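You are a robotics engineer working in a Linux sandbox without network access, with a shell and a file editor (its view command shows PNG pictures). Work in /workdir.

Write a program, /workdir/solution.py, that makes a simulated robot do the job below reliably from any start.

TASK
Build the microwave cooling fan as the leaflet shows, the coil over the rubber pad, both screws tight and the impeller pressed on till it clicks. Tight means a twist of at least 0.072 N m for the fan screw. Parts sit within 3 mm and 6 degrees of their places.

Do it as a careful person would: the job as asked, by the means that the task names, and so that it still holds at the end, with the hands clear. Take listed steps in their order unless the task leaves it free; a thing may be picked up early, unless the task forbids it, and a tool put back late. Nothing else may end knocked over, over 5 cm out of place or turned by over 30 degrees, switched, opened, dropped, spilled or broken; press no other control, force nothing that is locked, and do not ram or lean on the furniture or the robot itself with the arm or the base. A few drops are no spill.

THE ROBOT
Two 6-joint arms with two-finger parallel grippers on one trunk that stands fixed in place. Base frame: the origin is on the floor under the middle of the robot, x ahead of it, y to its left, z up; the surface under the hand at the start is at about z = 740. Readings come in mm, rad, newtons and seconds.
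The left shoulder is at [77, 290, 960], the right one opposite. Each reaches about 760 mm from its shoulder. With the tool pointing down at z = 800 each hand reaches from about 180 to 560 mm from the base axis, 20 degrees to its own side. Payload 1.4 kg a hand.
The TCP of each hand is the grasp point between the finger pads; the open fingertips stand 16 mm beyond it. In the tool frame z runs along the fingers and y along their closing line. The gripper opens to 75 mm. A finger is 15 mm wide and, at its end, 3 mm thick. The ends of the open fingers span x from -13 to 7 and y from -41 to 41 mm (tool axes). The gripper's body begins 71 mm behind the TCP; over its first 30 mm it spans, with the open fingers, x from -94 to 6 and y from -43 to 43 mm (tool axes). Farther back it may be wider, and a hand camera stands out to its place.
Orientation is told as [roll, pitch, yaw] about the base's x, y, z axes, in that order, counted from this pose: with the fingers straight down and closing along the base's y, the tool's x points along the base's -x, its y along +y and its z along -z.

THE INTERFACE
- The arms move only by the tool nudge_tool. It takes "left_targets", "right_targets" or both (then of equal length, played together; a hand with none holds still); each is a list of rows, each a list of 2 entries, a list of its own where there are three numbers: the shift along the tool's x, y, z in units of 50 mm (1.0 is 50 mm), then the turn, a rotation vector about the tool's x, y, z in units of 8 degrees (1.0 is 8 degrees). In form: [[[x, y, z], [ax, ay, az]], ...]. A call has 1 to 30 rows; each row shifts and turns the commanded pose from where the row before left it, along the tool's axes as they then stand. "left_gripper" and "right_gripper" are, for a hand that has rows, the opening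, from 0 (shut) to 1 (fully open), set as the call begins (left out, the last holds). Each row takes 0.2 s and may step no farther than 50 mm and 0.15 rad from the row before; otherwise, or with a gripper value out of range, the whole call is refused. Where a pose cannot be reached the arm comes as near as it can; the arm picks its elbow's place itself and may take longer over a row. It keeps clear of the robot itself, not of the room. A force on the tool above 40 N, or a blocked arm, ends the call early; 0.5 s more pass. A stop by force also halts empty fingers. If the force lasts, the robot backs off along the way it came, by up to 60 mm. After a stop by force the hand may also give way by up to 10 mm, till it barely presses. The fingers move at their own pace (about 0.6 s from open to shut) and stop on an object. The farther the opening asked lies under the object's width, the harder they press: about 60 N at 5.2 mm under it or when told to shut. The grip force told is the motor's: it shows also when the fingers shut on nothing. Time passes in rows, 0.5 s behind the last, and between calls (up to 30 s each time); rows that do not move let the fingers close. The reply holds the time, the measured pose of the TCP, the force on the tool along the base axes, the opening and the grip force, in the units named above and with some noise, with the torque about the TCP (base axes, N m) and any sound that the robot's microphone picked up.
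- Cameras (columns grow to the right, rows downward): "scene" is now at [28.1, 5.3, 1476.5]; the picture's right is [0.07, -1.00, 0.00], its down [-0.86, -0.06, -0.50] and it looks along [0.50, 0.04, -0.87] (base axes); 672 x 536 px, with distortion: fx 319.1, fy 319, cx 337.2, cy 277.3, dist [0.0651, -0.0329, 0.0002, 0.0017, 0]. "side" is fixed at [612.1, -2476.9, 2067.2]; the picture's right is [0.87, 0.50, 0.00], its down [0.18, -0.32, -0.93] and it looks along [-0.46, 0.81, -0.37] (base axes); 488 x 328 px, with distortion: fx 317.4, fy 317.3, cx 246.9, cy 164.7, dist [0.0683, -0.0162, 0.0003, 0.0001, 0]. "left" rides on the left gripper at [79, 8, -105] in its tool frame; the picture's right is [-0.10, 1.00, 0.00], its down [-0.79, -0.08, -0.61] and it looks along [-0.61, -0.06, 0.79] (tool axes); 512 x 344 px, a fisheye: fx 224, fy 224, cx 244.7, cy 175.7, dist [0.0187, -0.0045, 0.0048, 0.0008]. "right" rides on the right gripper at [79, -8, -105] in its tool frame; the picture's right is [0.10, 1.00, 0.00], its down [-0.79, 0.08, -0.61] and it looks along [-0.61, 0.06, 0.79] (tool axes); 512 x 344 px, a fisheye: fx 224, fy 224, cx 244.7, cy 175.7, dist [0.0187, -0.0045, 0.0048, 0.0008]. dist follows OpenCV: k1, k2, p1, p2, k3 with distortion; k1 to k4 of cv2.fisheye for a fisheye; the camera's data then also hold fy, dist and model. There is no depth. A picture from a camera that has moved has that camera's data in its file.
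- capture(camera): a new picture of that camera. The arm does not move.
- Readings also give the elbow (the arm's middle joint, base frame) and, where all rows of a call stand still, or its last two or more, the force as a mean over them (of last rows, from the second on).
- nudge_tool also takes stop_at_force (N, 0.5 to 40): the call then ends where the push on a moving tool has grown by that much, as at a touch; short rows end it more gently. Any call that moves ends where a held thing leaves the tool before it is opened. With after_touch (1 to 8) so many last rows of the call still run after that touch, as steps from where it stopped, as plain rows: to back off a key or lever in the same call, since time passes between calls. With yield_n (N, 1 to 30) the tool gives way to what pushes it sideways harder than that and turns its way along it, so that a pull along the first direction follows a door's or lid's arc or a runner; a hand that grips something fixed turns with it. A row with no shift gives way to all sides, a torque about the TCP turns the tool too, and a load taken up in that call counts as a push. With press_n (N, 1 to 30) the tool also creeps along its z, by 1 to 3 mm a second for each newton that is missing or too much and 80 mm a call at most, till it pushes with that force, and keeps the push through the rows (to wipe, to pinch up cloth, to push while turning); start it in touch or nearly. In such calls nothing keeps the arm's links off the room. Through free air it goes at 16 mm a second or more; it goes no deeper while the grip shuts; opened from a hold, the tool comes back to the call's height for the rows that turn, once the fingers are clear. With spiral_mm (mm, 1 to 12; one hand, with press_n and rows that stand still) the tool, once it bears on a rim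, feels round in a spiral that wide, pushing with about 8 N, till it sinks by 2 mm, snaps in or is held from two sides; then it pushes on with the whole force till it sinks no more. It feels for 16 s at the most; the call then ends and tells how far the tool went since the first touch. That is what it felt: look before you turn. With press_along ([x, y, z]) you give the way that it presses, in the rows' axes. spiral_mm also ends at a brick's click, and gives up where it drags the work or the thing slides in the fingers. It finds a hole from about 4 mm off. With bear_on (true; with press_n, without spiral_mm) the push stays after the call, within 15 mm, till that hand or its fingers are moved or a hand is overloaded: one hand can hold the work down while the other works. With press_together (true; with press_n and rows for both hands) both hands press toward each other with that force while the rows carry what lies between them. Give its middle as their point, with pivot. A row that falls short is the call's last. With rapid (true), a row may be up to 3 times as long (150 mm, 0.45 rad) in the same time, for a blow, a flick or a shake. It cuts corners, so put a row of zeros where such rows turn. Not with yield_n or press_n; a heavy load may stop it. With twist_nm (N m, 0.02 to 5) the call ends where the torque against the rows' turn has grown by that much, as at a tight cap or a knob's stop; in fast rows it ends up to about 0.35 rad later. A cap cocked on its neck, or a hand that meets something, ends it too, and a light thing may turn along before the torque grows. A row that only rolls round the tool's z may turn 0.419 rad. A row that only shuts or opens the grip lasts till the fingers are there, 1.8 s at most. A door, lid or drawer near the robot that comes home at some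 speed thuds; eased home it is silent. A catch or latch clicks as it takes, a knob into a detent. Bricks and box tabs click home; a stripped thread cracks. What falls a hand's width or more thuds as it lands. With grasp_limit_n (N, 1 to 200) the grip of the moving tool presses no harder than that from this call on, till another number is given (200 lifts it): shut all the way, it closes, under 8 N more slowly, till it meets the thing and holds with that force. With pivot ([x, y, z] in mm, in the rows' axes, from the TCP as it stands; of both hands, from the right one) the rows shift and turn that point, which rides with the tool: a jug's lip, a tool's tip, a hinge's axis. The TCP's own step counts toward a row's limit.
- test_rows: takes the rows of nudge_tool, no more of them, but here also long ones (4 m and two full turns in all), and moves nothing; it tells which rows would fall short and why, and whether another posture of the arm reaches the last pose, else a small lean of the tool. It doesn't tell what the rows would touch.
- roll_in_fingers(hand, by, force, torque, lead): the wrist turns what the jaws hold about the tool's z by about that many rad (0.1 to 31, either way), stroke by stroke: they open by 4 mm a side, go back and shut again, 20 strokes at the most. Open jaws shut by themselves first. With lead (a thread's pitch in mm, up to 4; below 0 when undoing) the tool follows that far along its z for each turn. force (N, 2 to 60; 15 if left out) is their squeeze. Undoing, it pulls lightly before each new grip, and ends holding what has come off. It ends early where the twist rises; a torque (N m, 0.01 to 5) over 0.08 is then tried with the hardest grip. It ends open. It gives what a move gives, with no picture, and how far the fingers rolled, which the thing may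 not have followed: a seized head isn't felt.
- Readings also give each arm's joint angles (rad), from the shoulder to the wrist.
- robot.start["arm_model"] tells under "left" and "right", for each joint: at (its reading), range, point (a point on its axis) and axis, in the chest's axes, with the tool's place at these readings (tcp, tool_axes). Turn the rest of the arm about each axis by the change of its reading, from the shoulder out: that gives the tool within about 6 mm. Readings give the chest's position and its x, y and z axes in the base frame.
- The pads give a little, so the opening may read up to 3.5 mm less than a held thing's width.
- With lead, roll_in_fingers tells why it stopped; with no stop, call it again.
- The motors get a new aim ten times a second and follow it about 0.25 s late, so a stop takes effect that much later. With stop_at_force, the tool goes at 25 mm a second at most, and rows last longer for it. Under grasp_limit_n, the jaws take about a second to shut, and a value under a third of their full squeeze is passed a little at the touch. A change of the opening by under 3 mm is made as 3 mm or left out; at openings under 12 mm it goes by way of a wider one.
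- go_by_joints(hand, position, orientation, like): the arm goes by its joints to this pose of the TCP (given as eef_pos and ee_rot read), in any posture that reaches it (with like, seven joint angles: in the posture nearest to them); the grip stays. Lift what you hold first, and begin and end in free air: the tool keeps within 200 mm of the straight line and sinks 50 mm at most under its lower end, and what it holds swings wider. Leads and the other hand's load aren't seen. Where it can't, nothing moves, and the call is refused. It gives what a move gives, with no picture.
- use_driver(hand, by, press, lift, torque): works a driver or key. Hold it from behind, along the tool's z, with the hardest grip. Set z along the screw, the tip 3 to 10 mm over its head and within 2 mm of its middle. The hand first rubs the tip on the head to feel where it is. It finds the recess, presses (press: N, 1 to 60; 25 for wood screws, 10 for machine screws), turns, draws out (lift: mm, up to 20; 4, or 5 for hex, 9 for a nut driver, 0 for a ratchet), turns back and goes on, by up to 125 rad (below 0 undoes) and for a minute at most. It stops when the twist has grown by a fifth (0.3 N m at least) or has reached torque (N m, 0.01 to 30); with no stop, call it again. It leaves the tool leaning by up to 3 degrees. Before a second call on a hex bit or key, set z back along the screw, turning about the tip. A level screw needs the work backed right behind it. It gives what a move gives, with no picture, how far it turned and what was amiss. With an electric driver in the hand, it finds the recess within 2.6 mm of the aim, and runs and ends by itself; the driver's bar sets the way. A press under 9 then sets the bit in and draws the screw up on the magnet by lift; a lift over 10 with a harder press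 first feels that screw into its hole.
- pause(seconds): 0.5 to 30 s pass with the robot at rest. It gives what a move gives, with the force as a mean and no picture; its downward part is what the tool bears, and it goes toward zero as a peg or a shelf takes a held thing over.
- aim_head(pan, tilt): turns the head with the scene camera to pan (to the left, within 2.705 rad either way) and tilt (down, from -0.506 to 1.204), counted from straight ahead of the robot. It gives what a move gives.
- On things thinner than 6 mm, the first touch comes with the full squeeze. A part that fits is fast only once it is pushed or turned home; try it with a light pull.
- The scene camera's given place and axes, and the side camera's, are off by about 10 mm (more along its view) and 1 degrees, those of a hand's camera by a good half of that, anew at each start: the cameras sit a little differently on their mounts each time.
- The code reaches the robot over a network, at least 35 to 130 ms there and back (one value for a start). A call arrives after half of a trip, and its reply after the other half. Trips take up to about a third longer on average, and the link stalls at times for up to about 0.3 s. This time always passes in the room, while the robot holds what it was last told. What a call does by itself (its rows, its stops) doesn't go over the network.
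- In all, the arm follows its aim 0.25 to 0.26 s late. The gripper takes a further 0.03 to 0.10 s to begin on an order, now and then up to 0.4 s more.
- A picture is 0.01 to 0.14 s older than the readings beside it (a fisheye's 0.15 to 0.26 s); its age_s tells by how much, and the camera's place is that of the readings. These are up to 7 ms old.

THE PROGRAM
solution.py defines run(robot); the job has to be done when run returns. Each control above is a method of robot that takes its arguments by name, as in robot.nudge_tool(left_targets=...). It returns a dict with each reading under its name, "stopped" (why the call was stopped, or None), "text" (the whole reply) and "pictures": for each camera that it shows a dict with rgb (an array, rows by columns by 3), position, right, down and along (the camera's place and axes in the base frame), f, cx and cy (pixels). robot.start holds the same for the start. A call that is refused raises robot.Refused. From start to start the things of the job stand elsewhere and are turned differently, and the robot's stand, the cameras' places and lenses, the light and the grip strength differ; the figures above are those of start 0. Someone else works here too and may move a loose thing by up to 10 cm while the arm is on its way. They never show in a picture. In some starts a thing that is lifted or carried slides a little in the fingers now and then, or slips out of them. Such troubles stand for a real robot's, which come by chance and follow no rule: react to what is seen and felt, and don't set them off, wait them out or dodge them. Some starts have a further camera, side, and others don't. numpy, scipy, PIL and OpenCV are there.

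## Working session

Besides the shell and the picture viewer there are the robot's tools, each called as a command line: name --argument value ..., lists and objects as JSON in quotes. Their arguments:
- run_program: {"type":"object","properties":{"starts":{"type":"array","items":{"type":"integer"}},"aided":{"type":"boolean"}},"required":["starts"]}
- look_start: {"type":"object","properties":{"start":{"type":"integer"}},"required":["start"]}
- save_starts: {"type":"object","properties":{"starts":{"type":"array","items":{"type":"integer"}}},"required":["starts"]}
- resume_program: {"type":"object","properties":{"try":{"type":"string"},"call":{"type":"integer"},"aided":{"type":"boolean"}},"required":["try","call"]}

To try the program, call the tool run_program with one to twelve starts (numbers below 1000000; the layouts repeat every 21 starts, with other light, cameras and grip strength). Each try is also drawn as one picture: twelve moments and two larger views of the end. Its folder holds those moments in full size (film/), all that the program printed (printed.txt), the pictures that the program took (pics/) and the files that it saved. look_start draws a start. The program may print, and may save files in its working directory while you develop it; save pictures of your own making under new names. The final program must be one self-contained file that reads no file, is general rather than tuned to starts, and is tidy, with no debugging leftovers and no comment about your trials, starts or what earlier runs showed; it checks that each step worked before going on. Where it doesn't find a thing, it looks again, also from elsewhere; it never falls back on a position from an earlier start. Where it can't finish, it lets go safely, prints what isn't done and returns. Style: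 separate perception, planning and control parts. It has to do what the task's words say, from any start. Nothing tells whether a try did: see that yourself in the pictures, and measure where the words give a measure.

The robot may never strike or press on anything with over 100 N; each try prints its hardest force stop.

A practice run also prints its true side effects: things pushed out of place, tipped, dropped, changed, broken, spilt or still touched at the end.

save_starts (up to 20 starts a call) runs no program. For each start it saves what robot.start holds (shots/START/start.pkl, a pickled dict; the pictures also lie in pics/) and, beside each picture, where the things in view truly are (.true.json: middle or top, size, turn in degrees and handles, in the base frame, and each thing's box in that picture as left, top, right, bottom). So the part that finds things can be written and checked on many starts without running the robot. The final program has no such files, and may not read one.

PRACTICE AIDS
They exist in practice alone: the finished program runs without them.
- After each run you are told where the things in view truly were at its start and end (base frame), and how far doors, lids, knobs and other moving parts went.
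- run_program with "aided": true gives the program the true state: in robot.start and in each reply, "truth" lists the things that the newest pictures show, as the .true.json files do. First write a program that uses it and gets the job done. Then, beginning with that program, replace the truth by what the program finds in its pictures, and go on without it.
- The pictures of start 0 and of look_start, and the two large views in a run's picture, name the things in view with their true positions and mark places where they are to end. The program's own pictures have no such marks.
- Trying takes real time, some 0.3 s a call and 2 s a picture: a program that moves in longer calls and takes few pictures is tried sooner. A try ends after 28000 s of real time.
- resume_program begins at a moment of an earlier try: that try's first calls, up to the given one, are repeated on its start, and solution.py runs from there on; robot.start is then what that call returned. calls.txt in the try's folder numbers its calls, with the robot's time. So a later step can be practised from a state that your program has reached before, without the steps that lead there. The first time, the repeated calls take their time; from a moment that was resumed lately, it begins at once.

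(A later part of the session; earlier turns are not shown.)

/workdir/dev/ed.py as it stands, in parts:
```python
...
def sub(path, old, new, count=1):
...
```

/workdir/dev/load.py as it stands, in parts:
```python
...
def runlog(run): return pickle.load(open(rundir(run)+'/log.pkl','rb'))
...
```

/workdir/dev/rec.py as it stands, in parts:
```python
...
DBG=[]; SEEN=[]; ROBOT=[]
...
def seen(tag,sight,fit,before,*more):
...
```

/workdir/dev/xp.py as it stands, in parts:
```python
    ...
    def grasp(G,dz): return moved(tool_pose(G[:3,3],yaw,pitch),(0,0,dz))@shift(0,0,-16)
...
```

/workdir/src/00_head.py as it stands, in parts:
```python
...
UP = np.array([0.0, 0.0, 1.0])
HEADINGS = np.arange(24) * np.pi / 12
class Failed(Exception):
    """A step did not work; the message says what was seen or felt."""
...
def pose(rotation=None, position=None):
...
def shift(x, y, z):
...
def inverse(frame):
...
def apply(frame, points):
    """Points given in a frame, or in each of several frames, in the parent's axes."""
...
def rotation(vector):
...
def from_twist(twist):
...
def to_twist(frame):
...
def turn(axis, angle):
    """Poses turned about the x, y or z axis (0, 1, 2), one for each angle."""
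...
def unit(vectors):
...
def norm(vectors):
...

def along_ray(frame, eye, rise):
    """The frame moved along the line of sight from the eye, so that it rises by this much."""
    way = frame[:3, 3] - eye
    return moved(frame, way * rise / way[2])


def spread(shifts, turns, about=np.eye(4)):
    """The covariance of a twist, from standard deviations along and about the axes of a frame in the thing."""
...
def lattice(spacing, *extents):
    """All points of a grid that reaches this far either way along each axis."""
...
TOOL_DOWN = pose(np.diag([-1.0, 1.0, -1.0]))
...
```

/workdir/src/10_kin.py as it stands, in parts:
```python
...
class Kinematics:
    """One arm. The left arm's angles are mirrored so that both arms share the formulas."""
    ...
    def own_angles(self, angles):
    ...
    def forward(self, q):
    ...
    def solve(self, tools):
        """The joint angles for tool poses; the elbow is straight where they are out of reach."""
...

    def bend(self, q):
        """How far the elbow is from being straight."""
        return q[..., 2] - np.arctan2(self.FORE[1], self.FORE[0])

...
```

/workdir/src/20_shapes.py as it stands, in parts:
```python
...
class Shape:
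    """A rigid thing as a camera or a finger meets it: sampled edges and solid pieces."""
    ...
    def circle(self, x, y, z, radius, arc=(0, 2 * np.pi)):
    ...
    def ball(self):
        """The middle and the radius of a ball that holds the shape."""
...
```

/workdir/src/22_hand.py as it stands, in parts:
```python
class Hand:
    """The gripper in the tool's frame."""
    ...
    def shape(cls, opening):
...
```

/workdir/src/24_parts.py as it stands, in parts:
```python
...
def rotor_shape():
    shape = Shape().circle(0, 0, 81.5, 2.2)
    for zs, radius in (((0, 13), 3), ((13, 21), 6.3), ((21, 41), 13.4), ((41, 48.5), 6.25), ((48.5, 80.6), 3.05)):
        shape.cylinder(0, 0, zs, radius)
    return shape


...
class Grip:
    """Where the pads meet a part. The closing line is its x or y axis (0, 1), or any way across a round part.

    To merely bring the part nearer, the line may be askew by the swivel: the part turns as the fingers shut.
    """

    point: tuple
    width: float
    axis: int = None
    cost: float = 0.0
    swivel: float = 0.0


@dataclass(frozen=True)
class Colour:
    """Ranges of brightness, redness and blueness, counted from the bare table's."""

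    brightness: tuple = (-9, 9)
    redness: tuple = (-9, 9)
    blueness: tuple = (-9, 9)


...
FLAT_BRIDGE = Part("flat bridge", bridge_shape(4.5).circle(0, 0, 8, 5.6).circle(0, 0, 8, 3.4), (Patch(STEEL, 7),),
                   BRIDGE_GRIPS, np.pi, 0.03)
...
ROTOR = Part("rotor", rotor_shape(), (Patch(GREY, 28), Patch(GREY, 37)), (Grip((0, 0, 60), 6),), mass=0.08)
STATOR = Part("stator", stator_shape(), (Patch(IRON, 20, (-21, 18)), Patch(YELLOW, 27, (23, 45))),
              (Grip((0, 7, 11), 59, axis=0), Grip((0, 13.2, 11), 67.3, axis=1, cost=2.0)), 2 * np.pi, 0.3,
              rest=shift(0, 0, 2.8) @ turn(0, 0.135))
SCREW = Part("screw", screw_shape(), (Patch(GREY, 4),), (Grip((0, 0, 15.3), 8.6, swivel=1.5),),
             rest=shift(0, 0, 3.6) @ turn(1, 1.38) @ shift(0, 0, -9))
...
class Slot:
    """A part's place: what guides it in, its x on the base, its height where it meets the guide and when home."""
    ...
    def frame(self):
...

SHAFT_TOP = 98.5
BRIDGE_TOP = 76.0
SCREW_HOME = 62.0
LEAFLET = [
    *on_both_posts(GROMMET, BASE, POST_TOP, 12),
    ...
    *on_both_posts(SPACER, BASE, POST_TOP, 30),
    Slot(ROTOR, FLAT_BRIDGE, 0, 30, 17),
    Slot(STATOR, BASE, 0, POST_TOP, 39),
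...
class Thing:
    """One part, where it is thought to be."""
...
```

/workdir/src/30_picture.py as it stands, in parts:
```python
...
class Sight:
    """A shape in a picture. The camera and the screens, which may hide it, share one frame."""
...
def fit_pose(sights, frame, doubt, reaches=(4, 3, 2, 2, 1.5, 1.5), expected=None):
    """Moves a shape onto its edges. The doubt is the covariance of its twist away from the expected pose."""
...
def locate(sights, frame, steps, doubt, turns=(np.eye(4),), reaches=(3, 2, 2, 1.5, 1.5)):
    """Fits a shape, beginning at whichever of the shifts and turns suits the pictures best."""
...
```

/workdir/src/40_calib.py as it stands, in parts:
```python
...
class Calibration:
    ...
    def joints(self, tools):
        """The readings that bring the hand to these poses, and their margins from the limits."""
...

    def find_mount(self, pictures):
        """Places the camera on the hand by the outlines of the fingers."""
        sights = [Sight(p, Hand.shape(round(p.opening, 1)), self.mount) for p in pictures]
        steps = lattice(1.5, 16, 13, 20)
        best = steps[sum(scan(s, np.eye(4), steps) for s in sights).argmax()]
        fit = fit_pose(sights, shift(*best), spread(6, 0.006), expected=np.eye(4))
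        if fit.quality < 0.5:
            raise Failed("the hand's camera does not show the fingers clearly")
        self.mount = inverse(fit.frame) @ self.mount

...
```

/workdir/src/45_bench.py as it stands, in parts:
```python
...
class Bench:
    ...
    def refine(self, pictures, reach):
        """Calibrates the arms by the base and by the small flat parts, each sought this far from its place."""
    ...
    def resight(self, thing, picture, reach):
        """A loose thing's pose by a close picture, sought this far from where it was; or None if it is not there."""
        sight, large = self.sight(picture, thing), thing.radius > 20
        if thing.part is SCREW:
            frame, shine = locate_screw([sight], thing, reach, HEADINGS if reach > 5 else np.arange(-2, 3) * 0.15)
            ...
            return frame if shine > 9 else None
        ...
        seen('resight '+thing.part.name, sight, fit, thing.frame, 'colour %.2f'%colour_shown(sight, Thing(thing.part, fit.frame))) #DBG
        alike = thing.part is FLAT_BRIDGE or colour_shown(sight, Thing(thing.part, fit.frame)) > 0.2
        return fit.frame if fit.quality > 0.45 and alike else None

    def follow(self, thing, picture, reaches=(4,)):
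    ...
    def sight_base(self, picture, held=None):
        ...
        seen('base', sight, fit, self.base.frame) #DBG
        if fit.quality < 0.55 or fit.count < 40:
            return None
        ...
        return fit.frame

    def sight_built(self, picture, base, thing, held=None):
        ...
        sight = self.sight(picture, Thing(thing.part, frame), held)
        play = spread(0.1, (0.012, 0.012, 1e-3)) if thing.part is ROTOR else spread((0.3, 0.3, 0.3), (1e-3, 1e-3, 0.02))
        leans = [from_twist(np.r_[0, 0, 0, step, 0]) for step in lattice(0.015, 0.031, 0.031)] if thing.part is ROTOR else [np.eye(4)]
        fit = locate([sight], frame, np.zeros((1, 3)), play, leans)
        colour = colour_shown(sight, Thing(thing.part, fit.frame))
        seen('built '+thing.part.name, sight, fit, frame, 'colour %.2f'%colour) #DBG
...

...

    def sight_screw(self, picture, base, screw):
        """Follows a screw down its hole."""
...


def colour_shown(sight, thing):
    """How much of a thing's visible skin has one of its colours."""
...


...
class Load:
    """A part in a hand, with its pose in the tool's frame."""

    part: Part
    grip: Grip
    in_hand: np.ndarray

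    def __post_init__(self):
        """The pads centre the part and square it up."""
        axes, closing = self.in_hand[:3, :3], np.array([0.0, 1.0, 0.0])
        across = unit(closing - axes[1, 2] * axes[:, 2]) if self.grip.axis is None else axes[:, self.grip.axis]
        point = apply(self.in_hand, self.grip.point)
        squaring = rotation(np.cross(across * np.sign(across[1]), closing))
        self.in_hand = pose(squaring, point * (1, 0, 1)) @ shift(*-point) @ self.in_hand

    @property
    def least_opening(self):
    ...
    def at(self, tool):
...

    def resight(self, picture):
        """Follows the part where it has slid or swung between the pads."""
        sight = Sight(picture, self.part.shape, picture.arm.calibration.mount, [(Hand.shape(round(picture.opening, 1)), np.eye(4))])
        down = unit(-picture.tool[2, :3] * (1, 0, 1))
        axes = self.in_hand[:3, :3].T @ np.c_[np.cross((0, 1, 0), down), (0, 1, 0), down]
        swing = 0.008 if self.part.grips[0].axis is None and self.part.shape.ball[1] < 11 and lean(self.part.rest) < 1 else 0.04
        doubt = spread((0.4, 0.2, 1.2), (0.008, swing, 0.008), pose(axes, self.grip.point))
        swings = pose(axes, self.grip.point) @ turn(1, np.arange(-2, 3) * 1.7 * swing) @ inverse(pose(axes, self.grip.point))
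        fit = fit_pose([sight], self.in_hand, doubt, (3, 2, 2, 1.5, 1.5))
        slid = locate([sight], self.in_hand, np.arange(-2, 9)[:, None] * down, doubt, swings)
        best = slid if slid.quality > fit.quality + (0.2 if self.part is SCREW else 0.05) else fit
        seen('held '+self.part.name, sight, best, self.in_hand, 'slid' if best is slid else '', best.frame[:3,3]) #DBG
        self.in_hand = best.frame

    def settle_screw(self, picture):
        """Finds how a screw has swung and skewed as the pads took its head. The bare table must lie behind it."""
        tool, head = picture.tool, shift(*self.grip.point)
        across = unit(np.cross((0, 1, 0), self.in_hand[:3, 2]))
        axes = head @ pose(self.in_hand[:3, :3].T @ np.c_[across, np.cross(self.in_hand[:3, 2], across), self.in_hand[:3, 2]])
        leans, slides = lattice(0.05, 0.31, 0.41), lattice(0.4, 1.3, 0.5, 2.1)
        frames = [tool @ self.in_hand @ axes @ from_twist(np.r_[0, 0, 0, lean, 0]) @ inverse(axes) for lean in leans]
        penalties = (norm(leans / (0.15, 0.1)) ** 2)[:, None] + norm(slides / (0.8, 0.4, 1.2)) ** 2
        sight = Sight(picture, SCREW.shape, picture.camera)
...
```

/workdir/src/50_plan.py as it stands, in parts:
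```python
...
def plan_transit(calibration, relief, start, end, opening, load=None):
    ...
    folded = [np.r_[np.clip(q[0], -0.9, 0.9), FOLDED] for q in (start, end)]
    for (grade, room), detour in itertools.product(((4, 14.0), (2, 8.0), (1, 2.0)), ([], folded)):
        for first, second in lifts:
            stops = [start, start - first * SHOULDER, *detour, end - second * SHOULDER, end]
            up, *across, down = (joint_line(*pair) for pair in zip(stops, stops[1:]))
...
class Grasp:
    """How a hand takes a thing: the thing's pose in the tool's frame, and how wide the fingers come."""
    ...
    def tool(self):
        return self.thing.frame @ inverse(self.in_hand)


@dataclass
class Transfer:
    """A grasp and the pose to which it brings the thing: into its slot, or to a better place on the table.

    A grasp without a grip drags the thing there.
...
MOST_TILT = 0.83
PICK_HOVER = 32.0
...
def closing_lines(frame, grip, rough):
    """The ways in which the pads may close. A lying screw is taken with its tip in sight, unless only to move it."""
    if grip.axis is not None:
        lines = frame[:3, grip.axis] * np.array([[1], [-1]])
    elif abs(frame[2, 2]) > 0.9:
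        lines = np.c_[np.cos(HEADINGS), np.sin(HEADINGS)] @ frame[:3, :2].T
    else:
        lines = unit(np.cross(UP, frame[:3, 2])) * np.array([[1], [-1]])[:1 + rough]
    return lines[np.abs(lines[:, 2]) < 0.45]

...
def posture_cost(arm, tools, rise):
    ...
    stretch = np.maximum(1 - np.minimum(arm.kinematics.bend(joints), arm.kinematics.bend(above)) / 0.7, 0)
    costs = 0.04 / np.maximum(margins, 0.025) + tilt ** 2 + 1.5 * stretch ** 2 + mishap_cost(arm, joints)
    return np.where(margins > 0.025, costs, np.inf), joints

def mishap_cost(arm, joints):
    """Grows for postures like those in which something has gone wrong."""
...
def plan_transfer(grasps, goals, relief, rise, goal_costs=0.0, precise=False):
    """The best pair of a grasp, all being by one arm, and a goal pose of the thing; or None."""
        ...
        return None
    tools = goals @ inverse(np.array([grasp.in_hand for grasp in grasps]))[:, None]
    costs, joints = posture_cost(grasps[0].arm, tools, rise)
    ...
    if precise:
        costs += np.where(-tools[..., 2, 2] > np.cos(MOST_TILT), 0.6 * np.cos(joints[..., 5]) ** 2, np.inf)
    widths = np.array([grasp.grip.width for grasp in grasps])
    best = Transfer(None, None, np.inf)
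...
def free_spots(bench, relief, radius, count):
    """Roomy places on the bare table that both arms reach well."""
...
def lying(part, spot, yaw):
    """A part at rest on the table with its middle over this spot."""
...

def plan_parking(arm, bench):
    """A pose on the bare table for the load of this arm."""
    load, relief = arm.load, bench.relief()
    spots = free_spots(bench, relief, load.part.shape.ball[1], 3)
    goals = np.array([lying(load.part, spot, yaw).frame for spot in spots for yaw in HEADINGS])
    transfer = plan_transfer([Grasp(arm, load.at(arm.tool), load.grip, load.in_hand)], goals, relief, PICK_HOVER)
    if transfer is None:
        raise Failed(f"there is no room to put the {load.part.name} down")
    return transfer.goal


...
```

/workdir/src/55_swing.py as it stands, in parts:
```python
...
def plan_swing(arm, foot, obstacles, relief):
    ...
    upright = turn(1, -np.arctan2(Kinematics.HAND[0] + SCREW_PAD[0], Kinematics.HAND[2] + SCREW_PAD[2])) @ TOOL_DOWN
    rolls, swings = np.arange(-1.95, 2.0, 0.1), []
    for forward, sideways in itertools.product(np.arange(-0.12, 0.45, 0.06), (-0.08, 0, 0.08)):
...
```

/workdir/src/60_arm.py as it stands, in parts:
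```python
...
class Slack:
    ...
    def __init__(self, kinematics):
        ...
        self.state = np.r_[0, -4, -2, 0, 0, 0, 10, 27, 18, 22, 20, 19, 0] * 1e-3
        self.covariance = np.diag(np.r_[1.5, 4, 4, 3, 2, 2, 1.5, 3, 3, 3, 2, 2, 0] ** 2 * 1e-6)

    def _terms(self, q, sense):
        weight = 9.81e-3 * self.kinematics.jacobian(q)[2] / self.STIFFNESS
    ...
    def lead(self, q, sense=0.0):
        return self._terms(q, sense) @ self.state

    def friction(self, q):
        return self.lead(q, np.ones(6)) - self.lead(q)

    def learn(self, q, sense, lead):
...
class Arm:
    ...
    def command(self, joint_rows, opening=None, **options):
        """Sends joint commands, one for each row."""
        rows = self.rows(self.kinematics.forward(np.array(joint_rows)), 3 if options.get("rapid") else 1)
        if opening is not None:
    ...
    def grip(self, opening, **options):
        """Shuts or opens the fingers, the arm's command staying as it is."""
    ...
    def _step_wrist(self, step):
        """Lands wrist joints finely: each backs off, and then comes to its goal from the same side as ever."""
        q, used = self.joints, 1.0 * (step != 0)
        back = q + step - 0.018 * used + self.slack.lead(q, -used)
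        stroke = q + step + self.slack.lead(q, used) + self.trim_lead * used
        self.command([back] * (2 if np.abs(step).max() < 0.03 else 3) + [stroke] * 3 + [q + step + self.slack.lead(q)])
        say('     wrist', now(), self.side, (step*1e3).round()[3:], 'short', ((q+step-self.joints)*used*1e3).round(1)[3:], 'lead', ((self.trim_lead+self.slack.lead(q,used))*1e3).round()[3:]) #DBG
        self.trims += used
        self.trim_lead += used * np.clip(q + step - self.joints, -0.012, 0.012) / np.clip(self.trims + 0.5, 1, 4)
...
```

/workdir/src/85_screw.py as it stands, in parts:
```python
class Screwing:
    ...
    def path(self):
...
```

```bash
cd /workdir; sed -n 50,72p src/20_shapes.py; cat dev/p13.py dev/load.py dev/m.py; ls runs 2>/dev/null | tail -3; ls -d */ ; cat dev/sl.sh
```

```text
        if not rounding:
            for x, y in itertools.product(xs, ys):
                self.line((x, y, zs[0]), (x, y, zs[1]))
        return self

    def cylinder(self, x, y, zs, radius, hole=0.0):
        self.cylinders.append((x, y, *zs, radius))
        self.hulls.append(np.array([(x + radius * np.cos(a), y + radius * np.sin(a), z) for a in np.arange(12) * np.pi / 6 for z in zs]))
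        self.circle(x, y, zs[0], radius).circle(x, y, zs[1], radius)
        return self.circle(x, y, zs[1], hole) if hole else self

    def edges(self, eye):
        """Points and tangents of all edges, with the cylinders' outlines as seen from the eye."""
        points = [self.points]
        for x, y, low, high, radius in self.cylinders:
            toward = eye[:2] - (x, y)
            spread = np.arccos(radius / max(norm(toward), 1.01 * radius))
            for angle in np.arctan2(toward[1], toward[0]) + np.array([-spread, spread]):
                side = (x + radius * np.cos(angle), y + radius * np.sin(angle))
                points.append(between(np.r_[side, low], np.r_[side, high], self.spacing))
        points = np.vstack(points)
        return points, np.vstack([self.tangents, np.tile(UP, (len(points) - len(self.points), 1))])

exec(open('/workdir/dev/load.py').read())
sys.path.insert(0,"/workdir"); from mont import mont
items=[]
for d in sorted(glob.glob('/workdir/runs/02[14]_*')):
    for l in open(d+'/say.txt'):
        if '~' in l and 'resight screw' in l:
            c=int(l[l.index('[')+1:l.index(']')]); f=sorted(glob.glob(f'{d}/seen/{c:04d}_*.pkl'))
            if f and (not items or items[-1][0]!=(d[-3:],c)): items.append(((d[-3:],c),f[-1]))
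print(len(items))
def maps(p):
    tint=np.clip(p.tones[2]-p.tones[1].astype(np.float32)+128,0,255); tt=tint-cv2.medianBlur(tint.astype(np.uint8),41)
    b=p.tones[0].astype(np.float32)-cv2.medianBlur(p.tones[0],41)
    return tt,b
if __name__=='__main__':
    ims=[]
    for key,f in items[int(sys.argv[1])::int(sys.argv[2])]:
        tag,sight,fit,before=restore(None,f); p=sight.picture
        px=p.project(apply(inverse(sight.camera)@before,sight.shape.ball[0])).astype(int); R=25
        tt,b=maps(p)
        def crop(a): return cv2.resize(cv2.copyMakeBorder(a,R,R,R,R,0)[px[1]:px[1]+2*R,px[0]:px[0]+2*R],(100,100),interpolation=cv2.INTER_CUBIC)
        g=lambda a:cv2.cvtColor(np.clip(a,0,255).astype(np.uint8),8)
        im=np.vstack([crop(p.rgb[...,::-1].copy()),crop(g(100+3*tt)),crop(g(128+4*b))]); cv2.putText(im,'%s:%d %.0f'%(*key,fit.quality*60),(2,12),0,.38,(0,0,255),1); ims.append(im)
    mont('/workdir/v/a.png',ims,1.0,14)
import runpy,sys
exec(open('/workdir/solution.py').read())
if 'Recorder' not in globals(): exec(open('/workdir/dev/rec.py').read())
exec(open('/workdir/dev/tools.py').read())
def rundir(run): return f'/workdir/runs/{run}' if _os.path.isdir(f'/workdir/runs/{run}') else glob.glob(f'/workdir/runs/{run}*')[0]
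def runlog(run): return pickle.load(open(rundir(run)+'/log.pkl','rb'))
def ck(run,name): return restore(None,rundir(run)+f'/ck_{name}.pkl')
import sys,glob,cv2
sys.path.insert(0,'/workdir')
from mont import mont
# m.py COLS SCALE start:call[-call][/tag] ... (run from env R)
import os,pickle
R=os.environ.get('R','024'); ims=[]
for a in sys.argv[3:]:
    s,c=a.split(':'); c=[int(x) for x in c.split('-')]
    for f in sorted(glob.glob(f'/workdir/runs/{R}_start{s}/seen/*.jpg')):
        if c[0]<=int(os.path.basename(f)[:4])<=c[-1]: ims.append(cv2.imread(f))
mont('/workdir/v/a.png',ims,float(sys.argv[2]),int(sys.argv[1]))
024_start219
024_start220
024_start226
claims/
dev/
pics/
runs/
shots/
src/
start0/
store/
v/
#!/bin/bash
# sl.sh RUN FROM TO [grep -v pattern]: log between two patterns
awk -v a="$2" -v b="$3" '$0~a{p=1} p{print} p&&b!=""&&$0~b{exit}' runs/$1/say.txt | grep -v "${4:-^  ~}" | sed 's/  */ /g' | cut -c1-${W:-140}
```

```bash
cd /workdir; cp -r src src_024; cat > dev/e1.py <<'EOF'
import sys; sys.path.insert(0,'/workdir/dev')
from ed import sub
# ---- geometry / kinematics
sub('src/00_head.py','''def along_ray(frame, eye, rise):
    """The frame moved along the line of sight from the eye, so that it rises by this much."""
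    way = frame[:3, 3] - eye
''','''def along_ray(frame, eye, rise, point=(0, 0, 0)):
    """The frame moved along the line of sight from the eye to one of its points, so that it rises by this much."""
    way = apply(frame, point) - eye
''')
sub('src/10_kin.py','''    def bend(self, q):''','''    def within_limits(self, q):
        low, high = self.limits[:, 0] + 0.012, self.limits[:, 1] - 0.012
        low[2] = max(low[2], np.arctan2(self.FORE[1], self.FORE[0]) + 0.02)
        return np.clip(q, low, high)

    def bend(self, q):''')
sub('src/40_calib.py','''    def find_mount(self, pictures):''','''    def lower(self, by):
        """Notes that the hand is this much lower than was thought."""
        self.values = self.values - by * np.eye(len(self.values))[self.ROOT][2]

    def find_mount(self, pictures):''')
# ---- arm
sub('src/60_arm.py','''2, 2, 0] ** 2 * 1e-6)
''','''2, 2, 0] ** 2 * 1e-6)
        self.rest = np.zeros(6)
''')
sub('src/60_arm.py','''        return self._terms(q, sense) @ self.state

    def friction(self, q):
        return self.lead(q, np.ones(6)) - self.lead(q)
''','''        return self._terms(q, sense) @ self.state + self.rest * (1 - np.abs(sense))

    def friction(self, q):
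        return (self.lead(q, np.ones(6)) - self.lead(q, -np.ones(6))) / 2

    def learn_creep(self, creep):
        """The big joints were to stand still, but have crept this far."""
        self.rest[:3] = np.clip(self.rest[:3] - 1.5 * creep[:3], -0.012, 0.012)
''')
sub('src/60_arm.py','''self.kinematics.forward(np.array(joint_rows)), 3 if''','''self.kinematics.forward(self.kinematics.within_limits(np.array(joint_rows))),
                         3 if''')
sub('src/60_arm.py','''        q, used = self.joints, 1.0 * (step != 0)
''','''        q, motors, used = self.joints, self.motors, 1.0 * (step != 0)
''')
sub('src/60_arm.py','''.round()[3:]) #DBG
        self.trims += used''','''.round()[3:], 'creep', ((self.motors-motors)*1e3).round(1)[:3], 'rest', (self.slack.rest*1e3).round()[:3]) #DBG
        self.slack.learn_creep(self.motors - motors)
        self.trims += used''')
# ---- parts
sub('src/24_parts.py','''    shape = Shape().circle(0, 0, 81.5, 2.2)
    for zs, radius in (((0, 13), 3), ((13, 21), 6.3), ((21, 41), 13.4),''','''    shape = Shape().circle(0, 0, 81.5, 2.2).circle(0, 0, 41, 12.4)
    for zs, radius in (((0, 13), 3), ((13, 21), 6.3), ((21, 40), 13.4),''')
sub('src/24_parts.py','SHAFT_TOP = 98.5','SHAFT_TOP = 99.3')
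sub('src/24_parts.py','Slot(ROTOR, FLAT_BRIDGE, 0, 30, 17)','Slot(ROTOR, FLAT_BRIDGE, 0, 30, 17.8)')
sub('src/24_parts.py','''(Grip((0, 0, 15.3), 8.6, swivel=1.5),),''','''(Grip((0, 0, 16.5), 8.6, axis=1, swivel=1.5, one_way=True),),''')
sub('src/24_parts.py','''    To merely bring the part nearer, the line may be askew by the swivel: the part turns as the fingers shut.
    """
''','''    To merely bring the part nearer, a grip may be taken the other way round even if it is for one way only,
    and the line may be askew by the swivel: the part turns as the fingers shut.
    """
''')
sub('src/24_parts.py','''    swivel: float = 0.0
''','''    swivel: float = 0.0
    one_way: bool = False

    def squared(self, in_hand):
        """The part's pose in the tool's frame once the pads have centred it and squared it up."""
        axes, closing = in_hand[:3, :3], np.array([0.0, 1.0, 0.0])
        across = unit(closing - axes[1, 2] * axes[:, 2]) if self.axis is None else axes[:, self.axis]
        squaring = unit(np.cross(across * np.sign(across[1]), closing)) * np.arccos(min(abs(across[1]), 1))
        point = apply(in_hand, self.point)
        return pose(rotation(squaring), point * (1, 0, 1)) @ shift(*-point) @ in_hand
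''')
sub('src/24_parts.py','''SCREW_HOME = 62.0
''','''SCREW_HOME = 61.6
THREAD_PITCH = 0.8
''')
# ---- bench
sub('src/45_bench.py','''    def __post_init__(self):
        """The pads centre the part and square it up."""
        axes, closing = self.in_hand[:3, :3], np.array([0.0, 1.0, 0.0])
        across = unit(closing - axes[1, 2] * axes[:, 2]) if self.grip.axis is None else axes[:, self.grip.axis]
        point = apply(self.in_hand, self.grip.point)
        squaring = rotation(np.cross(across * np.sign(across[1]), closing))
        self.in_hand = pose(squaring, point * (1, 0, 1)) @ shift(*-point) @ self.in_hand

''','')
sub('src/45_bench.py','''        alike = thing.part is FLAT_BRIDGE or colour_shown(sight, Thing(thing.part, fit.frame)) > 0.2
        return fit.frame if fit.quality > 0.45 and alike else None
''','''        likeness = 0.2 if thing.part is FLAT_BRIDGE else colour_shown(sight, Thing(thing.part, fit.frame))
        if fit.quality + 0.6 * likeness < 0.57:
            return None
        point = thing.part.grips[0].point
        sunk = (apply(thing.frame, point) - apply(fit.frame, point))[2]
        return along_ray(fit.frame, picture.camera[:3, 3], sunk * (thing.part is not STATOR), point)
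''')
sub('src/45_bench.py','if fit.quality < 0.55 or fit.count < 40:','if fit.quality < 0.42 or fit.count < 40:')
sub('src/45_bench.py','''        play = spread(0.1, (0.012, 0.012, 1e-3)) if thing.part is ROTOR else spread((0.3, 0.3, 0.3), (1e-3, 1e-3, 0.02))
        leans = [from_twist(np.r_[0, 0, 0, step, 0]) for step in lattice(0.015, 0.031, 0.031)] if thing.part is ROTOR else [np.eye(4)]
        fit = locate([sight], frame, np.zeros((1, 3)), play, leans)
''','''        play = spread((0.3, 0.3, 0.1), (1e-3, 1e-3, 1e-3 + 0.02 * thing.part.keyed))
        fit = fit_pose([sight], frame, play, (3, 2, 2, 1.5, 1.5))
''')
s=open('src/45_bench.py').read()
a=s.index('    def sight_screw('); b=s.index('def colour_shown')
s=s[:a].rstrip()+'\n\n\n'+s[b:]
a=s.index('    def resight(self, picture):'); b=s.index('    def settle_screw')
s=s[:a]+'''    def resight(self, picture):
        """Follows the part where it has slid or swung between the pads. Its distance is not taken from the picture."""
        camera, down = picture.arm.calibration.mount, unit(-picture.tool[2, :3] * (1, 0, 1))
        sight = Sight(picture, self.part.shape, camera, [(Hand.shape(round(picture.opening, 1)), np.eye(4))])
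        pivot = pose(self.in_hand[:3, :3].T @ np.c_[np.cross((0, 1, 0), down), (0, 1, 0), down], self.grip.point)
        swing = 0.008 if self.part.shape.ball[1] < 11 else 0.04
        doubt = spread((0.4, 0.2, 1.2), (0.008, swing, 0.008), pivot)
        ray = np.r_[unit(apply(inverse(self.in_hand), camera[:3, 3]) - self.grip.point), 0, 0, 0]
        loose = doubt + 4 * np.outer(ray, ray)
        swings = pivot @ turn(1, np.arange(-2, 3) * 1.7 * swing) @ inverse(pivot)
        fit = fit_pose([sight], self.in_hand, loose, (3, 2, 2, 1.5, 1.5))
        slid = locate([sight], self.in_hand, np.arange(-2, 9)[:, None] * down, loose, swings)
        best = slid if slid.quality > max(fit.quality + 0.15, 0.5) else fit
        twist, weights = to_twist(inverse(self.in_hand) @ best.frame), np.linalg.solve(doubt, ray)
        before = self.in_hand #DBG
        self.in_hand = self.in_hand @ from_twist(twist - ray * (weights @ twist) / (weights @ ray))
        seen('held '+self.part.name, sight, replace(best,frame=self.in_hand), before, 'slid' if best is slid else '', self.in_hand[:3,3]) #DBG

'''+s[b:]
open('src/45_bench.py','w').write(s)
sub('src/45_bench.py','"""Finds how a screw has swung and skewed as','"""Finds how a screw has skewed as')
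sub('src/45_bench.py','lattice(0.05, 0.31, 0.41), lattice(0.4, 1.3, 0.5, 2.1)','lattice(0.04, 0.33, 0), lattice(0.4, 1.3, 0.5, 2.1)')
sub('src/45_bench.py','(norm(leans / (0.15, 0.1)) ** 2)','(norm(leans / 0.15) ** 2)')
# ---- planning
sub('src/50_plan.py','''        return self.thing.frame @ inverse(self.in_hand)
''','''        return self.thing.frame @ inverse(self.in_hand)

    @property
    def held(self):
        """The thing's pose in the tool's frame once the fingers are shut."""
        return self.grip.squared(self.in_hand) if self.askew else self.in_hand
''')
sub('src/50_plan.py','''    """The ways in which the pads may close. A lying screw is taken with its tip in sight, unless only to move it."""
    if grip.axis is not None:
        lines = frame[:3, grip.axis] * np.array([[1], [-1]])
    elif abs(frame[2, 2]) > 0.9:
        lines = np.c_[np.cos(HEADINGS), np.sin(HEADINGS)] @ frame[:3, :2].T
    else:
        lines = unit(np.cross(UP, frame[:3, 2])) * np.array([[1], [-1]])[:1 + rough]
''','''    """The ways in which the pads may close."""
    if grip.axis is None:
        lines = np.c_[np.cos(HEADINGS), np.sin(HEADINGS)] @ frame[:3, :2].T
    else:
        lines = frame[:3, grip.axis] * np.array([[1]] if grip.one_way and not rough else [[1], [-1]])
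''')
sub('src/50_plan.py','''    costs = 0.04 / np.maximum(margins, 0.025) + tilt ** 2 + 1.5 * stretch ** 2 + mishap_cost(arm, joints)
''','''    wrung = np.maximum(np.abs(joints[..., 5]) - 1.6, 0)
    costs = 0.04 / np.maximum(margins, 0.025) + tilt ** 2 + 1.5 * stretch ** 2 + 20 * wrung ** 2 + mishap_cost(arm, joints)
''')
sub('src/50_plan.py','goals @ inverse(np.array([grasp.in_hand for grasp in grasps]))[:, None]','goals @ inverse(np.array([grasp.held for grasp in grasps]))[:, None]')
sub('src/50_plan.py','''        costs += np.where(-tools[..., 2, 2] > np.cos(MOST_TILT), 0.6 * np.cos(joints[..., 5]) ** 2, np.inf)
''','''        tilts = np.arccos(np.clip(-tools[..., 2, 2], -1, 1))
        steep = np.maximum(tilts - 0.45, 0) * (grasps[0].thing.part is not SCREW)
        costs += np.where(tilts < MOST_TILT, 0.6 * np.cos(joints[..., 5]) ** 2 + 18 * steep ** 2, np.inf)
''')
sub('src/50_plan.py','''def plan_parking(arm, bench):
    """A pose on the bare table for the load of this arm."""
    load, relief = arm.load, bench.relief()
    spots = free_spots(bench, relief, load.part.shape.ball[1], 3)
    goals = np.array([lying(load.part, spot, yaw).frame for spot in spots for yaw in HEADINGS])
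    transfer = plan_transfer([Grasp(arm, load.at(arm.tool), load.grip, load.in_hand)], goals, relief, PICK_HOVER)
    if transfer is None:
        raise Failed(f"there is no room to put the {load.part.name} down")
    return transfer.goal
''','''def present_grasp(arm):
    return Grasp(arm, arm.load.at(arm.tool), arm.load.grip, arm.load.in_hand)


def plan_parking(arm, bench):
    """A pose on the bare table for the load of this arm, or else the place from which it was taken."""
    part, relief = arm.load.part, bench.relief()
    spots = free_spots(bench, relief, part.shape.ball[1], 3)
    goals = np.array([lying(part, spot, yaw).frame for spot in spots for yaw in HEADINGS])
    transfer = plan_transfer([present_grasp(arm)], goals, relief, PICK_HOVER)
    return transfer.goal if transfer else arm.load.origin
''')
sub('src/45_bench.py','''    """A part in a hand, with its pose in the tool's frame."""

    part: Part
    grip: Grip
    in_hand: np.ndarray
''','''    """A part in a hand, with its pose in the tool's frame and the pose from which it was taken up."""

    part: Part
    grip: Grip
    in_hand: np.ndarray
    origin: np.ndarray
''')
sub('src/50_plan.py','''    for (grade, room), detour in itertools.product(((4, 14.0), (2, 8.0), (1, 2.0)), ([], folded)):
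        for first, second in lifts:
''','''    for (grade, room), detour in itertools.product(((4, 14.0), (2, 8.0), (1, 2.0)), ([], folded)):
        for first, second in lifts:
''')
sub('src/55_swing.py','np.arange(-1.95, 2.0, 0.1)','np.arange(-1.8, 1.85, 0.1)')
EOF
python dev/e1.py; W=170 dev/sl.sh 024_start215 '\[59[0-9]\]' '\[62[0-9]\]' | head -30; echo; grep -n "PLAN\|TROUBLE" runs/024_start220/say.txt | cut -c1-170 | head -12
```

```text
missing []

3:[71] PLAN drag grommet left cost -0.2 [733.92 175.87 745.23] tilt 0.85
8:[80] PLAN grommet left  cost 0.7 [494.16 122.42 744.72] tilt 0.20 0.20 J6 -1.8 grip 18
41:[105] PLAN grommet left  cost 2.1 [694.21 183.59 744.88] tilt 0.70 0.70 J6 -0.7 grip 18
59:[127] TROUBLE the left arm was stopped: stopped in row 5 (left hand): the force on the tool passed its limit at 40 N (the readings are from after the stop); the comman
64:[130] PLAN grommet left relay grommet cost 3.4 [697.49 180.96 744.37] tilt 0.70 0.70 J6 0.8 grip 18
90:[148] PLAN grommet right  cost 0.6 [345.78  -1.11 745.12] tilt 0.00 0.00 J6 1.5 grip 18
147:[178] PLAN flat bridge left  cost 2.4 [600.8   67.43 744.4 ] tilt 0.50 0.50 J6 -0.6 grip 61
207:[210] PLAN spacer left  cost 0.7 [413.12 226.37 745.14] tilt 0.20 0.20 J6 -1.8 grip 14
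258:[236] PLAN spacer right  cost 0.6 [ 527.96 -174.16  745.34] tilt 0.10 0.10 J6 -1.6 grip 14
306:[261] PLAN rotor left  cost 0.7 [333.81 284.32 781.13] tilt 0.40 0.40 J6 1.8 grip 6
325:[272] TROUBLE the fingers did not get hold of the rotor
330:[275] PLAN rotor left  cost 0.7 [335.59 288.53 771.8 ] tilt 0.40 0.41 J6 1.8 grip 6awk: warning: escape sequence `\[' treated as plain `['
awk: warning: escape sequence `\]' treated as plain `]'
```

```bash
cd /workdir; sed -n 41,66p runs/024_start220/say.txt | sed 's/  */ /g' | cut -c1-200; echo; grep -n -B14 "no free way" runs/024_start215/say.txt | sed 's/  */ /g' | cut -c1-200 | head -40
```

```text
[105] PLAN grommet left cost 2.1 [694.21 183.59 744.88] tilt 0.70 0.70 J6 -0.7 grip 18
 ~ [107] resight grommet q0.75 n87 d [ 3.5 -4.3 -0.2] [0 0 0] colour 0.74
 land [108] [-3.24 2.79 -3.01]
 land [110] [ 0.29 1.34 -3.25]
 ~ [111] resight grommet q0.66 n87 d [2.3 2.3 0.3] [0 0 0] colour 0.72
 wrist [112] left [ 0. -22. -26.] short [ 0. 1.8 -2.7] lead [ 1. 23. 17.]
 wrist [113] left [ 10. 0. -16.] short [-4. 0. -1.7] lead [25. 1. 17.]
 wrist [114] left [11. 0. -9.] short [-4.4 -0. -2.8] lead [22. 1. 16.]
 [116] contact above 0.1
 ~ [116] resight grommet q0.66 n86 d [ 0.2 -0.3 -0.2] [0 0 0] colour 0.64
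 [116] in hand error [ 3.36 0.17 -2.31]
 land [118] [-3.43 -0.26 -3.93]
 land [120] [-4.19 0.07 -6.13]
 land [122] [-3.39 -0.5 -7.65]
 ~ [124] resight grommet q0.58 n87 d [-2.5 -0.4 -0.5] [0 0 0] colour 0.69
 wrist [125] left [-26. 0. -11.] short [-25.7 0. 1.9] lead [20. 1. 15.]
 wrist [126] left [-12. 0. -6.] short [-1.4 -0. -0.3] lead [17. 1. 16.]
 >> [127] nudge_tool stops so far: 1, the hardest at 40 N | stopped in row 5 (left hand): the force on the tool passed its limit at 40 N (the readings are from after the stop); the commanded pose is n
[127] TROUBLE the left arm was stopped: stopped in row 5 (left hand): the force on the tool passed its limit at 40 N (the readings are from after the stop); the commanded pose is now the measured one
 truth: base [484.0, -38.0, 776.0] -93.0 0 grommet(-23 -3 17 y87 t0)
 >> [128] nudge_tool stops so far: 1, the hardest at 40 N
 >> [129] nudge_tool stops so far: 1, the hardest at 40 N
 >> [130] nudge_tool stops so far: 1, the hardest at 40 N
[130] PLAN grommet left relay grommet cost 3.4 [697.49 180.96 744.37] tilt 0.70 0.70 J6 0.8 grip 18
 >> [131] go_by_joints stops so far: 1, the hardest at 40 N
 >> [132] nudge_tool stops so far: 1, the hardest at 40 N

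522-[556] TROUBLE the screw is not where it was
523- truth: base [362.0, -56.0, 776.0] 51.0 0 grommet(23 -2 17 y-158 t0) spacer(-22 -3 35 y-1 t0) spacer(22 -4 35 y-86 t0) grommet(-22 -3 17 y179 t0) spacer(23 -2 63 y-15 t0) spacer(-22 -3 63 y-167 t0
524-[586] PLAN screw right cost 2.9 [216.26 -86.2 743.58] tilt 0.60 0.78 J6 1.8 grip 8.6
525- ~ [589] resight screw q0.15 n0 d [ 7.8 -20.5 0. ] [ 0 0 2184]
526- ~ [589] resight screw q0.15 n0 d [ 7.8 -20.5 0. ] [ 0 0 2184]
527-[589] TROUBLE the screw is not where it was
528- truth: base [362.0, -56.0, 776.0] 51.0 0 grommet(23 -2 17 y-158 t0) spacer(-22 -3 35 y-1 t0) grommet(-22 -3 17 y179 t0) spacer(23 -2 63 y-15 t0) spacer(-22 -3 63 y-167 t0) bridge(0 -2 26 y0 t0) r
529-[596] PLAN screw right relay screw cost 3.0 [217.26 -91.9 743.58] tilt 0.40 0.40 J6 0.0 grip 8.6
530- >> [597] nudge_tool right hand out of reach, approached as far as the arm can: row 8 (row 8: the arm would meet the robot's body; short by 7.0 mm and 0.07 rad)
531- ~ [598] resight screw q-0.14 n0 d [ 9.3 27.1 0. ] [ 0 0 3052]
532- ~ [598] resight screw q-0.13 n0 d [ 9.6 28.1 0. ] [ 0 0 3052]
533-[598] TROUBLE the screw is not where it was
534- truth: base [362.0, -56.0, 776.0] 51.0 0 grommet(23 -2 17 y-158 t0) spacer(-22 -3 35 y-1 t0) grommet(-22 -3 17 y179 t0) spacer(-22 -3 63 y-167 t0) bridge(0 -2 26 y0 t0) rotor(-0 -3 58 y165 t0) st
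535-[606] PLAN screw right relay screw cost 3.1 [218.02 -92.35 743.58] tilt 0.50 0.50 J6 0.3 grip 8.6
536:[606] TROUBLE there is no free way for the arm
```

```bash
cd /workdir; cat > dev/q1.py <<'EOF'
exec(open('/workdir/dev/load.py').read())
st,log=runlog('024_start215')
seen_=set()
for i,(n,k,r) in enumerate([(0,0,st)]+log):
    for t in r.get('truth') or []:
        if t['name']=='fan screw':
            key=tuple(np.round(np.array(t['centre'])/8).astype(int))
            if key not in seen_: seen_.add(key); print(i,t['centre'])
st,log=runlog('024_start220')
K=Kinematics('left',st)
for i in (107,109,115,117,119,121):
    n,k,r=log[i]; q=K.own_angles(np.array(r['left_joint angles'])[K.REAL_JOINTS]); print(i+1,n,q,K.bend(q),r['left_eef_pos'],r['left_ft_force'])
EOF
python dev/q1.py | head -30; grep -n "PLAN screw\|TROUBLE" runs/024_start215/say.txt | cut -c1-120
```

```text
0 [308.0, 70.0, 744.0]
0 [209.0, -100.0, 743.0]
484 [312.0, 74.0, 773.0]
486 [384.0, 92.0, 776.0]
487 [383.0, 90.0, 773.0]
489 [380.0, 85.0, 750.0]
491 [387.0, 87.0, 743.0]
504 [388.0, 86.0, 766.0]
506 [348.0, -78.0, 864.0]
508 [349.0, -73.0, 830.0]
513 [349.0, -76.0, 821.0]
516 [349.0, -76.0, 820.0]
517 [350.0, -73.0, 819.0]
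108 nudge_tool [-0.2   1.3   0.73  0.35  1.53 -0.07] 0.4948289921398269 [699.4, 170.7, 768.5] [-5.6, 1.1, -0.6]
110 nudge_tool [-0.21  1.33  0.67  0.38  1.53 -0.07] 0.42982899213982695 [704.3, 168.0, 769.8] [0.5, 0.1, 0.4]
35:[98] TROUBLE the grommet does not go home
105:[160] TROUBLE the flat bridge is not where it was
184:[236] TROUBLE the spacer is not where it was
427:[456] PLAN screw left relay screw cost 2.5 [311.66  79.43 743.58] tilt 0.10 0.10 J6 -1.7 grip 8.6
429:[459] PLAN screw left relay screw cost 2.5 [311.91  76.93 743.58] tilt 0.00 0.00 J6 -1.7 grip 8.6
432:[461] TROUBLE the screw is not where it was
434:[468] PLAN screw right relay screw cost 2.6 [312.75  77.8  743.58] tilt 0.00 0.00 J6 -1.7 grip 8.6
452:[492] PLAN screw right  cost 1.7 [385.9   94.52 743.58] tilt 0.60 0.78 J6 -0.9 grip 8.6
489:[519] PLAN screw right relay screw cost 3.0 [217.76 -84.2  743.58] tilt 0.20 0.20 J6 -0.2 grip 8.6
491:[521] PLAN screw right  cost 2.2 [218.26 -92.2  743.58] tilt 0.60 0.78 J6 1.8 grip 8.6
511:[541] TROUBLE the fingers do not come down round the screw
513:[544] PLAN screw right relay screw cost 2.7 [218.01 -91.95 743.58] tilt 0.10 0.10 J6 -0.4 grip 8.6
516:[546] TROUBLE the screw is not where it was
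518:[553] PLAN screw right relay screw cost 2.9 [218.51 -93.15 743.58] tilt 0.20 0.20 J6 0.1 grip 8.6
522:[556] TROUBLE the screw is not where it was
524:[586] PLAN screw right  cost 2.9 [216.26 -86.2  743.58] tilt 0.60 0.78 J6 1.8 grip 8.6
527:[589] TROUBLE the screw is not where it was
529:[596] PLAN screw right relay screw cost 3.0 [217.26 -91.9  743.58] tilt 0.40 0.40 J6 0.0 grip 8.6
533:[598] TROUBLE the screw is not where it was
535:[606] PLAN screw right relay screw cost 3.1 [218.02 -92.35 743.58] tilt 0.50 0.50 J6 0.3 grip 8.6
536:[606] TROUBLE there is no free way for the armTraceback (most recent call last):
  File "/workdir/dev/q1.py", line 12, in <module>
    n,k,r=log[i]; q=K.own_angles(np.array(r['left_joint angles'])[K.REAL_JOINTS]); print(i+1,n,q,K.bend(q),r['left_eef_pos'],r['left_ft_force'])
                                          ~^^^^^^^^^^^^^^^^^^^^^
KeyError: 'left_joint angles'
```

```bash
cd /workdir; cat > dev/q2.py <<'EOF'
exec(open('/workdir/dev/load.py').read())
run,side,a,b=sys.argv[1],sys.argv[2],int(sys.argv[3]),int(sys.argv[4])
st,log=runlog(run)
K=Kinematics(side,st)
def P(r): return pose(Rotation.from_euler('xyz',r[side+'_ee_rot']).as_matrix(),r[side+'_eef_pos'])@TOOL_DOWN
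aim=P(st)
for i,(n,k,r) in enumerate(log):
    rows=[]
    if n=='go_by_joints' and k['hand']==side: aim=pose(Rotation.from_euler('xyz',k['orientation']).as_matrix(),k['position'])@TOOL_DOWN
    if n=='nudge_tool' and side+'_targets' in k:
        for s,t in k[side+'_targets']:
            aim=aim@from_twist(np.r_[np.array(s)*50,np.array(t)*np.radians(8)]); rows.append(K.solve(aim))
        if r['stopped']: aim=P(r)
        if a<=i+1<=b:
            q=K.refine(K.own_angles(np.array(r[side+'_joint angles'])[K.REAL_JOINTS]),P(r))
            print(i+1,len(rows),'bend %.2f'%K.bend(q),'q',(q[1:4]*1e3).round(),'last',((rows[-1]-q)*1e3).round()[:4],'prev',((rows[max(-len(rows),-2)]-q)*1e3).round()[:4],'z',r[side+'_eef_pos'][2],'F',r[side+'_ft_force'],'|' if 'joints allow' in r['text'] else '', 'OOR' if 'out of reach' in r['text'] else '')
EOF
python dev/q2.py 024_start220 left 104 127
```

```text
104 9 bend 0.71 q [1004.  950. 1088.] last [ -2. -17.  14.  -5.] prev [ -2. -51.  -1.  19.] z 845.1 F [2.7, -1.1, 0.7] | 
106 22 bend 0.50 q [1229.  744.  402.] last [-5.  1. 10. -3.] prev [  5.  38.  -5. -27.] z 804.3 F [-0.1, 0.4, 0.5] | 
108 8 bend 0.50 q [1301.  736.  353.] last [ -2.   6. -20.   2.] prev [-11.  43. -34. -22.] z 768.5 F [-5.6, 1.1, -0.6] | 
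109 6 bend 0.48 q [1290.  717.  388.] last [  0. -11.  10.  -3.] prev [  0. -49.  -5.  21.] z 778.1 F [-6.7, 1.5, 0.0] | 
110 6 bend 0.43 q [1332.  670.  380.] last [ -0. -12.  11.  -4.] prev [-10.  26.  -4. -28.] z 769.8 F [0.5, 0.1, 0.4] | 
112 6 bend 0.42 q [1329.  663.  379.] last [-1.  4.  5.  1.] prev [-1.  4.  5.  1.] z 775.1 F [-4.0, -0.3, 1.4] | 
113 6 bend 0.41 q [1327.  646.  393.] last [-1.  1. 16. -6.] prev [-1.  1. 16. 21.] z 781.1 F [-4.4, 0.6, 1.0] | 
114 6 bend 0.39 q [1323.  627.  409.] last [-1.  4. 16. -6.] prev [-1.  4. 16. 18.] z 788.8 F [3.1, -0.3, 0.4] | 
115 5 bend 0.37 q [1369.  611.  410.] last [-1. 40. 22. 11.] prev [-1. 40. 22. 11.] z 765.1 F [2.4, 0.1, 6.3] | 
117 8 bend 0.36 q [1346.  596.  458.] last [ -1.  -5.  -0. -10.] prev [ -1. -43. -15.  14.] z 779.3 F [-0.3, -0.7, -0.6] | 
118 7 bend 0.44 q [1328.  681.  386.] last [  0.  -6.   2. -14.] prev [ 10. -43.  17. -38.] z 767.7 F [0.6, 0.7, 0.8] | 
119 6 bend 0.41 q [1319.  649.  425.] last [ -2. -13.  20.  -5.] prev [ -2. -51.   5.  19.] z 780.5 F [1.4, 0.3, -0.5] | 
120 6 bend 0.39 q [1349.  635.  417.] last [ -1. -15.  16. -25.] prev [ -1.  23.  31. -49.] z 767.5 F [0.4, -0.7, 3.5] | 
121 7 bend 0.38 q [1337.  620.  475.] last [ -1. -12.  -2. -17.] prev [ -1. -50. -17.   8.] z 773.7 F [-0.3, 0.7, 0.1] | 
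122 7 bend 0.36 q [1368.  596.  432.] last [  0. -17.  13. -15.] prev [  0.  20.  -2. -39.] z 768.1 F [6.9, -1.3, 0.2] | 
123 7 bend 0.32 q [1352.  560.  506.] last [ -1.  -9.  16. -28.] prev [ -1. -47.   1.  -4.] z 782.9 F [5.8, -1.1, -0.6] | 
125 6 bend 0.30 q [1348.  541.  505.] last [ -1.   4.  16. -25.] prev [-1.  4. 16. -3.] z 792.6 F [3.9, -0.6, -0.2] | 
126 6 bend 0.29 q [1329.  530.  495.] last [-1. 19.  9. -3.] prev [-1. 19.  9. 16.] z 810.6 F [-9.2, 2.4, 0.3] | 
127 5 bend 0.24 q [1419.  482.  521.] last [  0.  31.  55. -13.] prev [  0.  31.  55. -13.] z 767.7 F [6.8, -1.2, 2.6] | 
```

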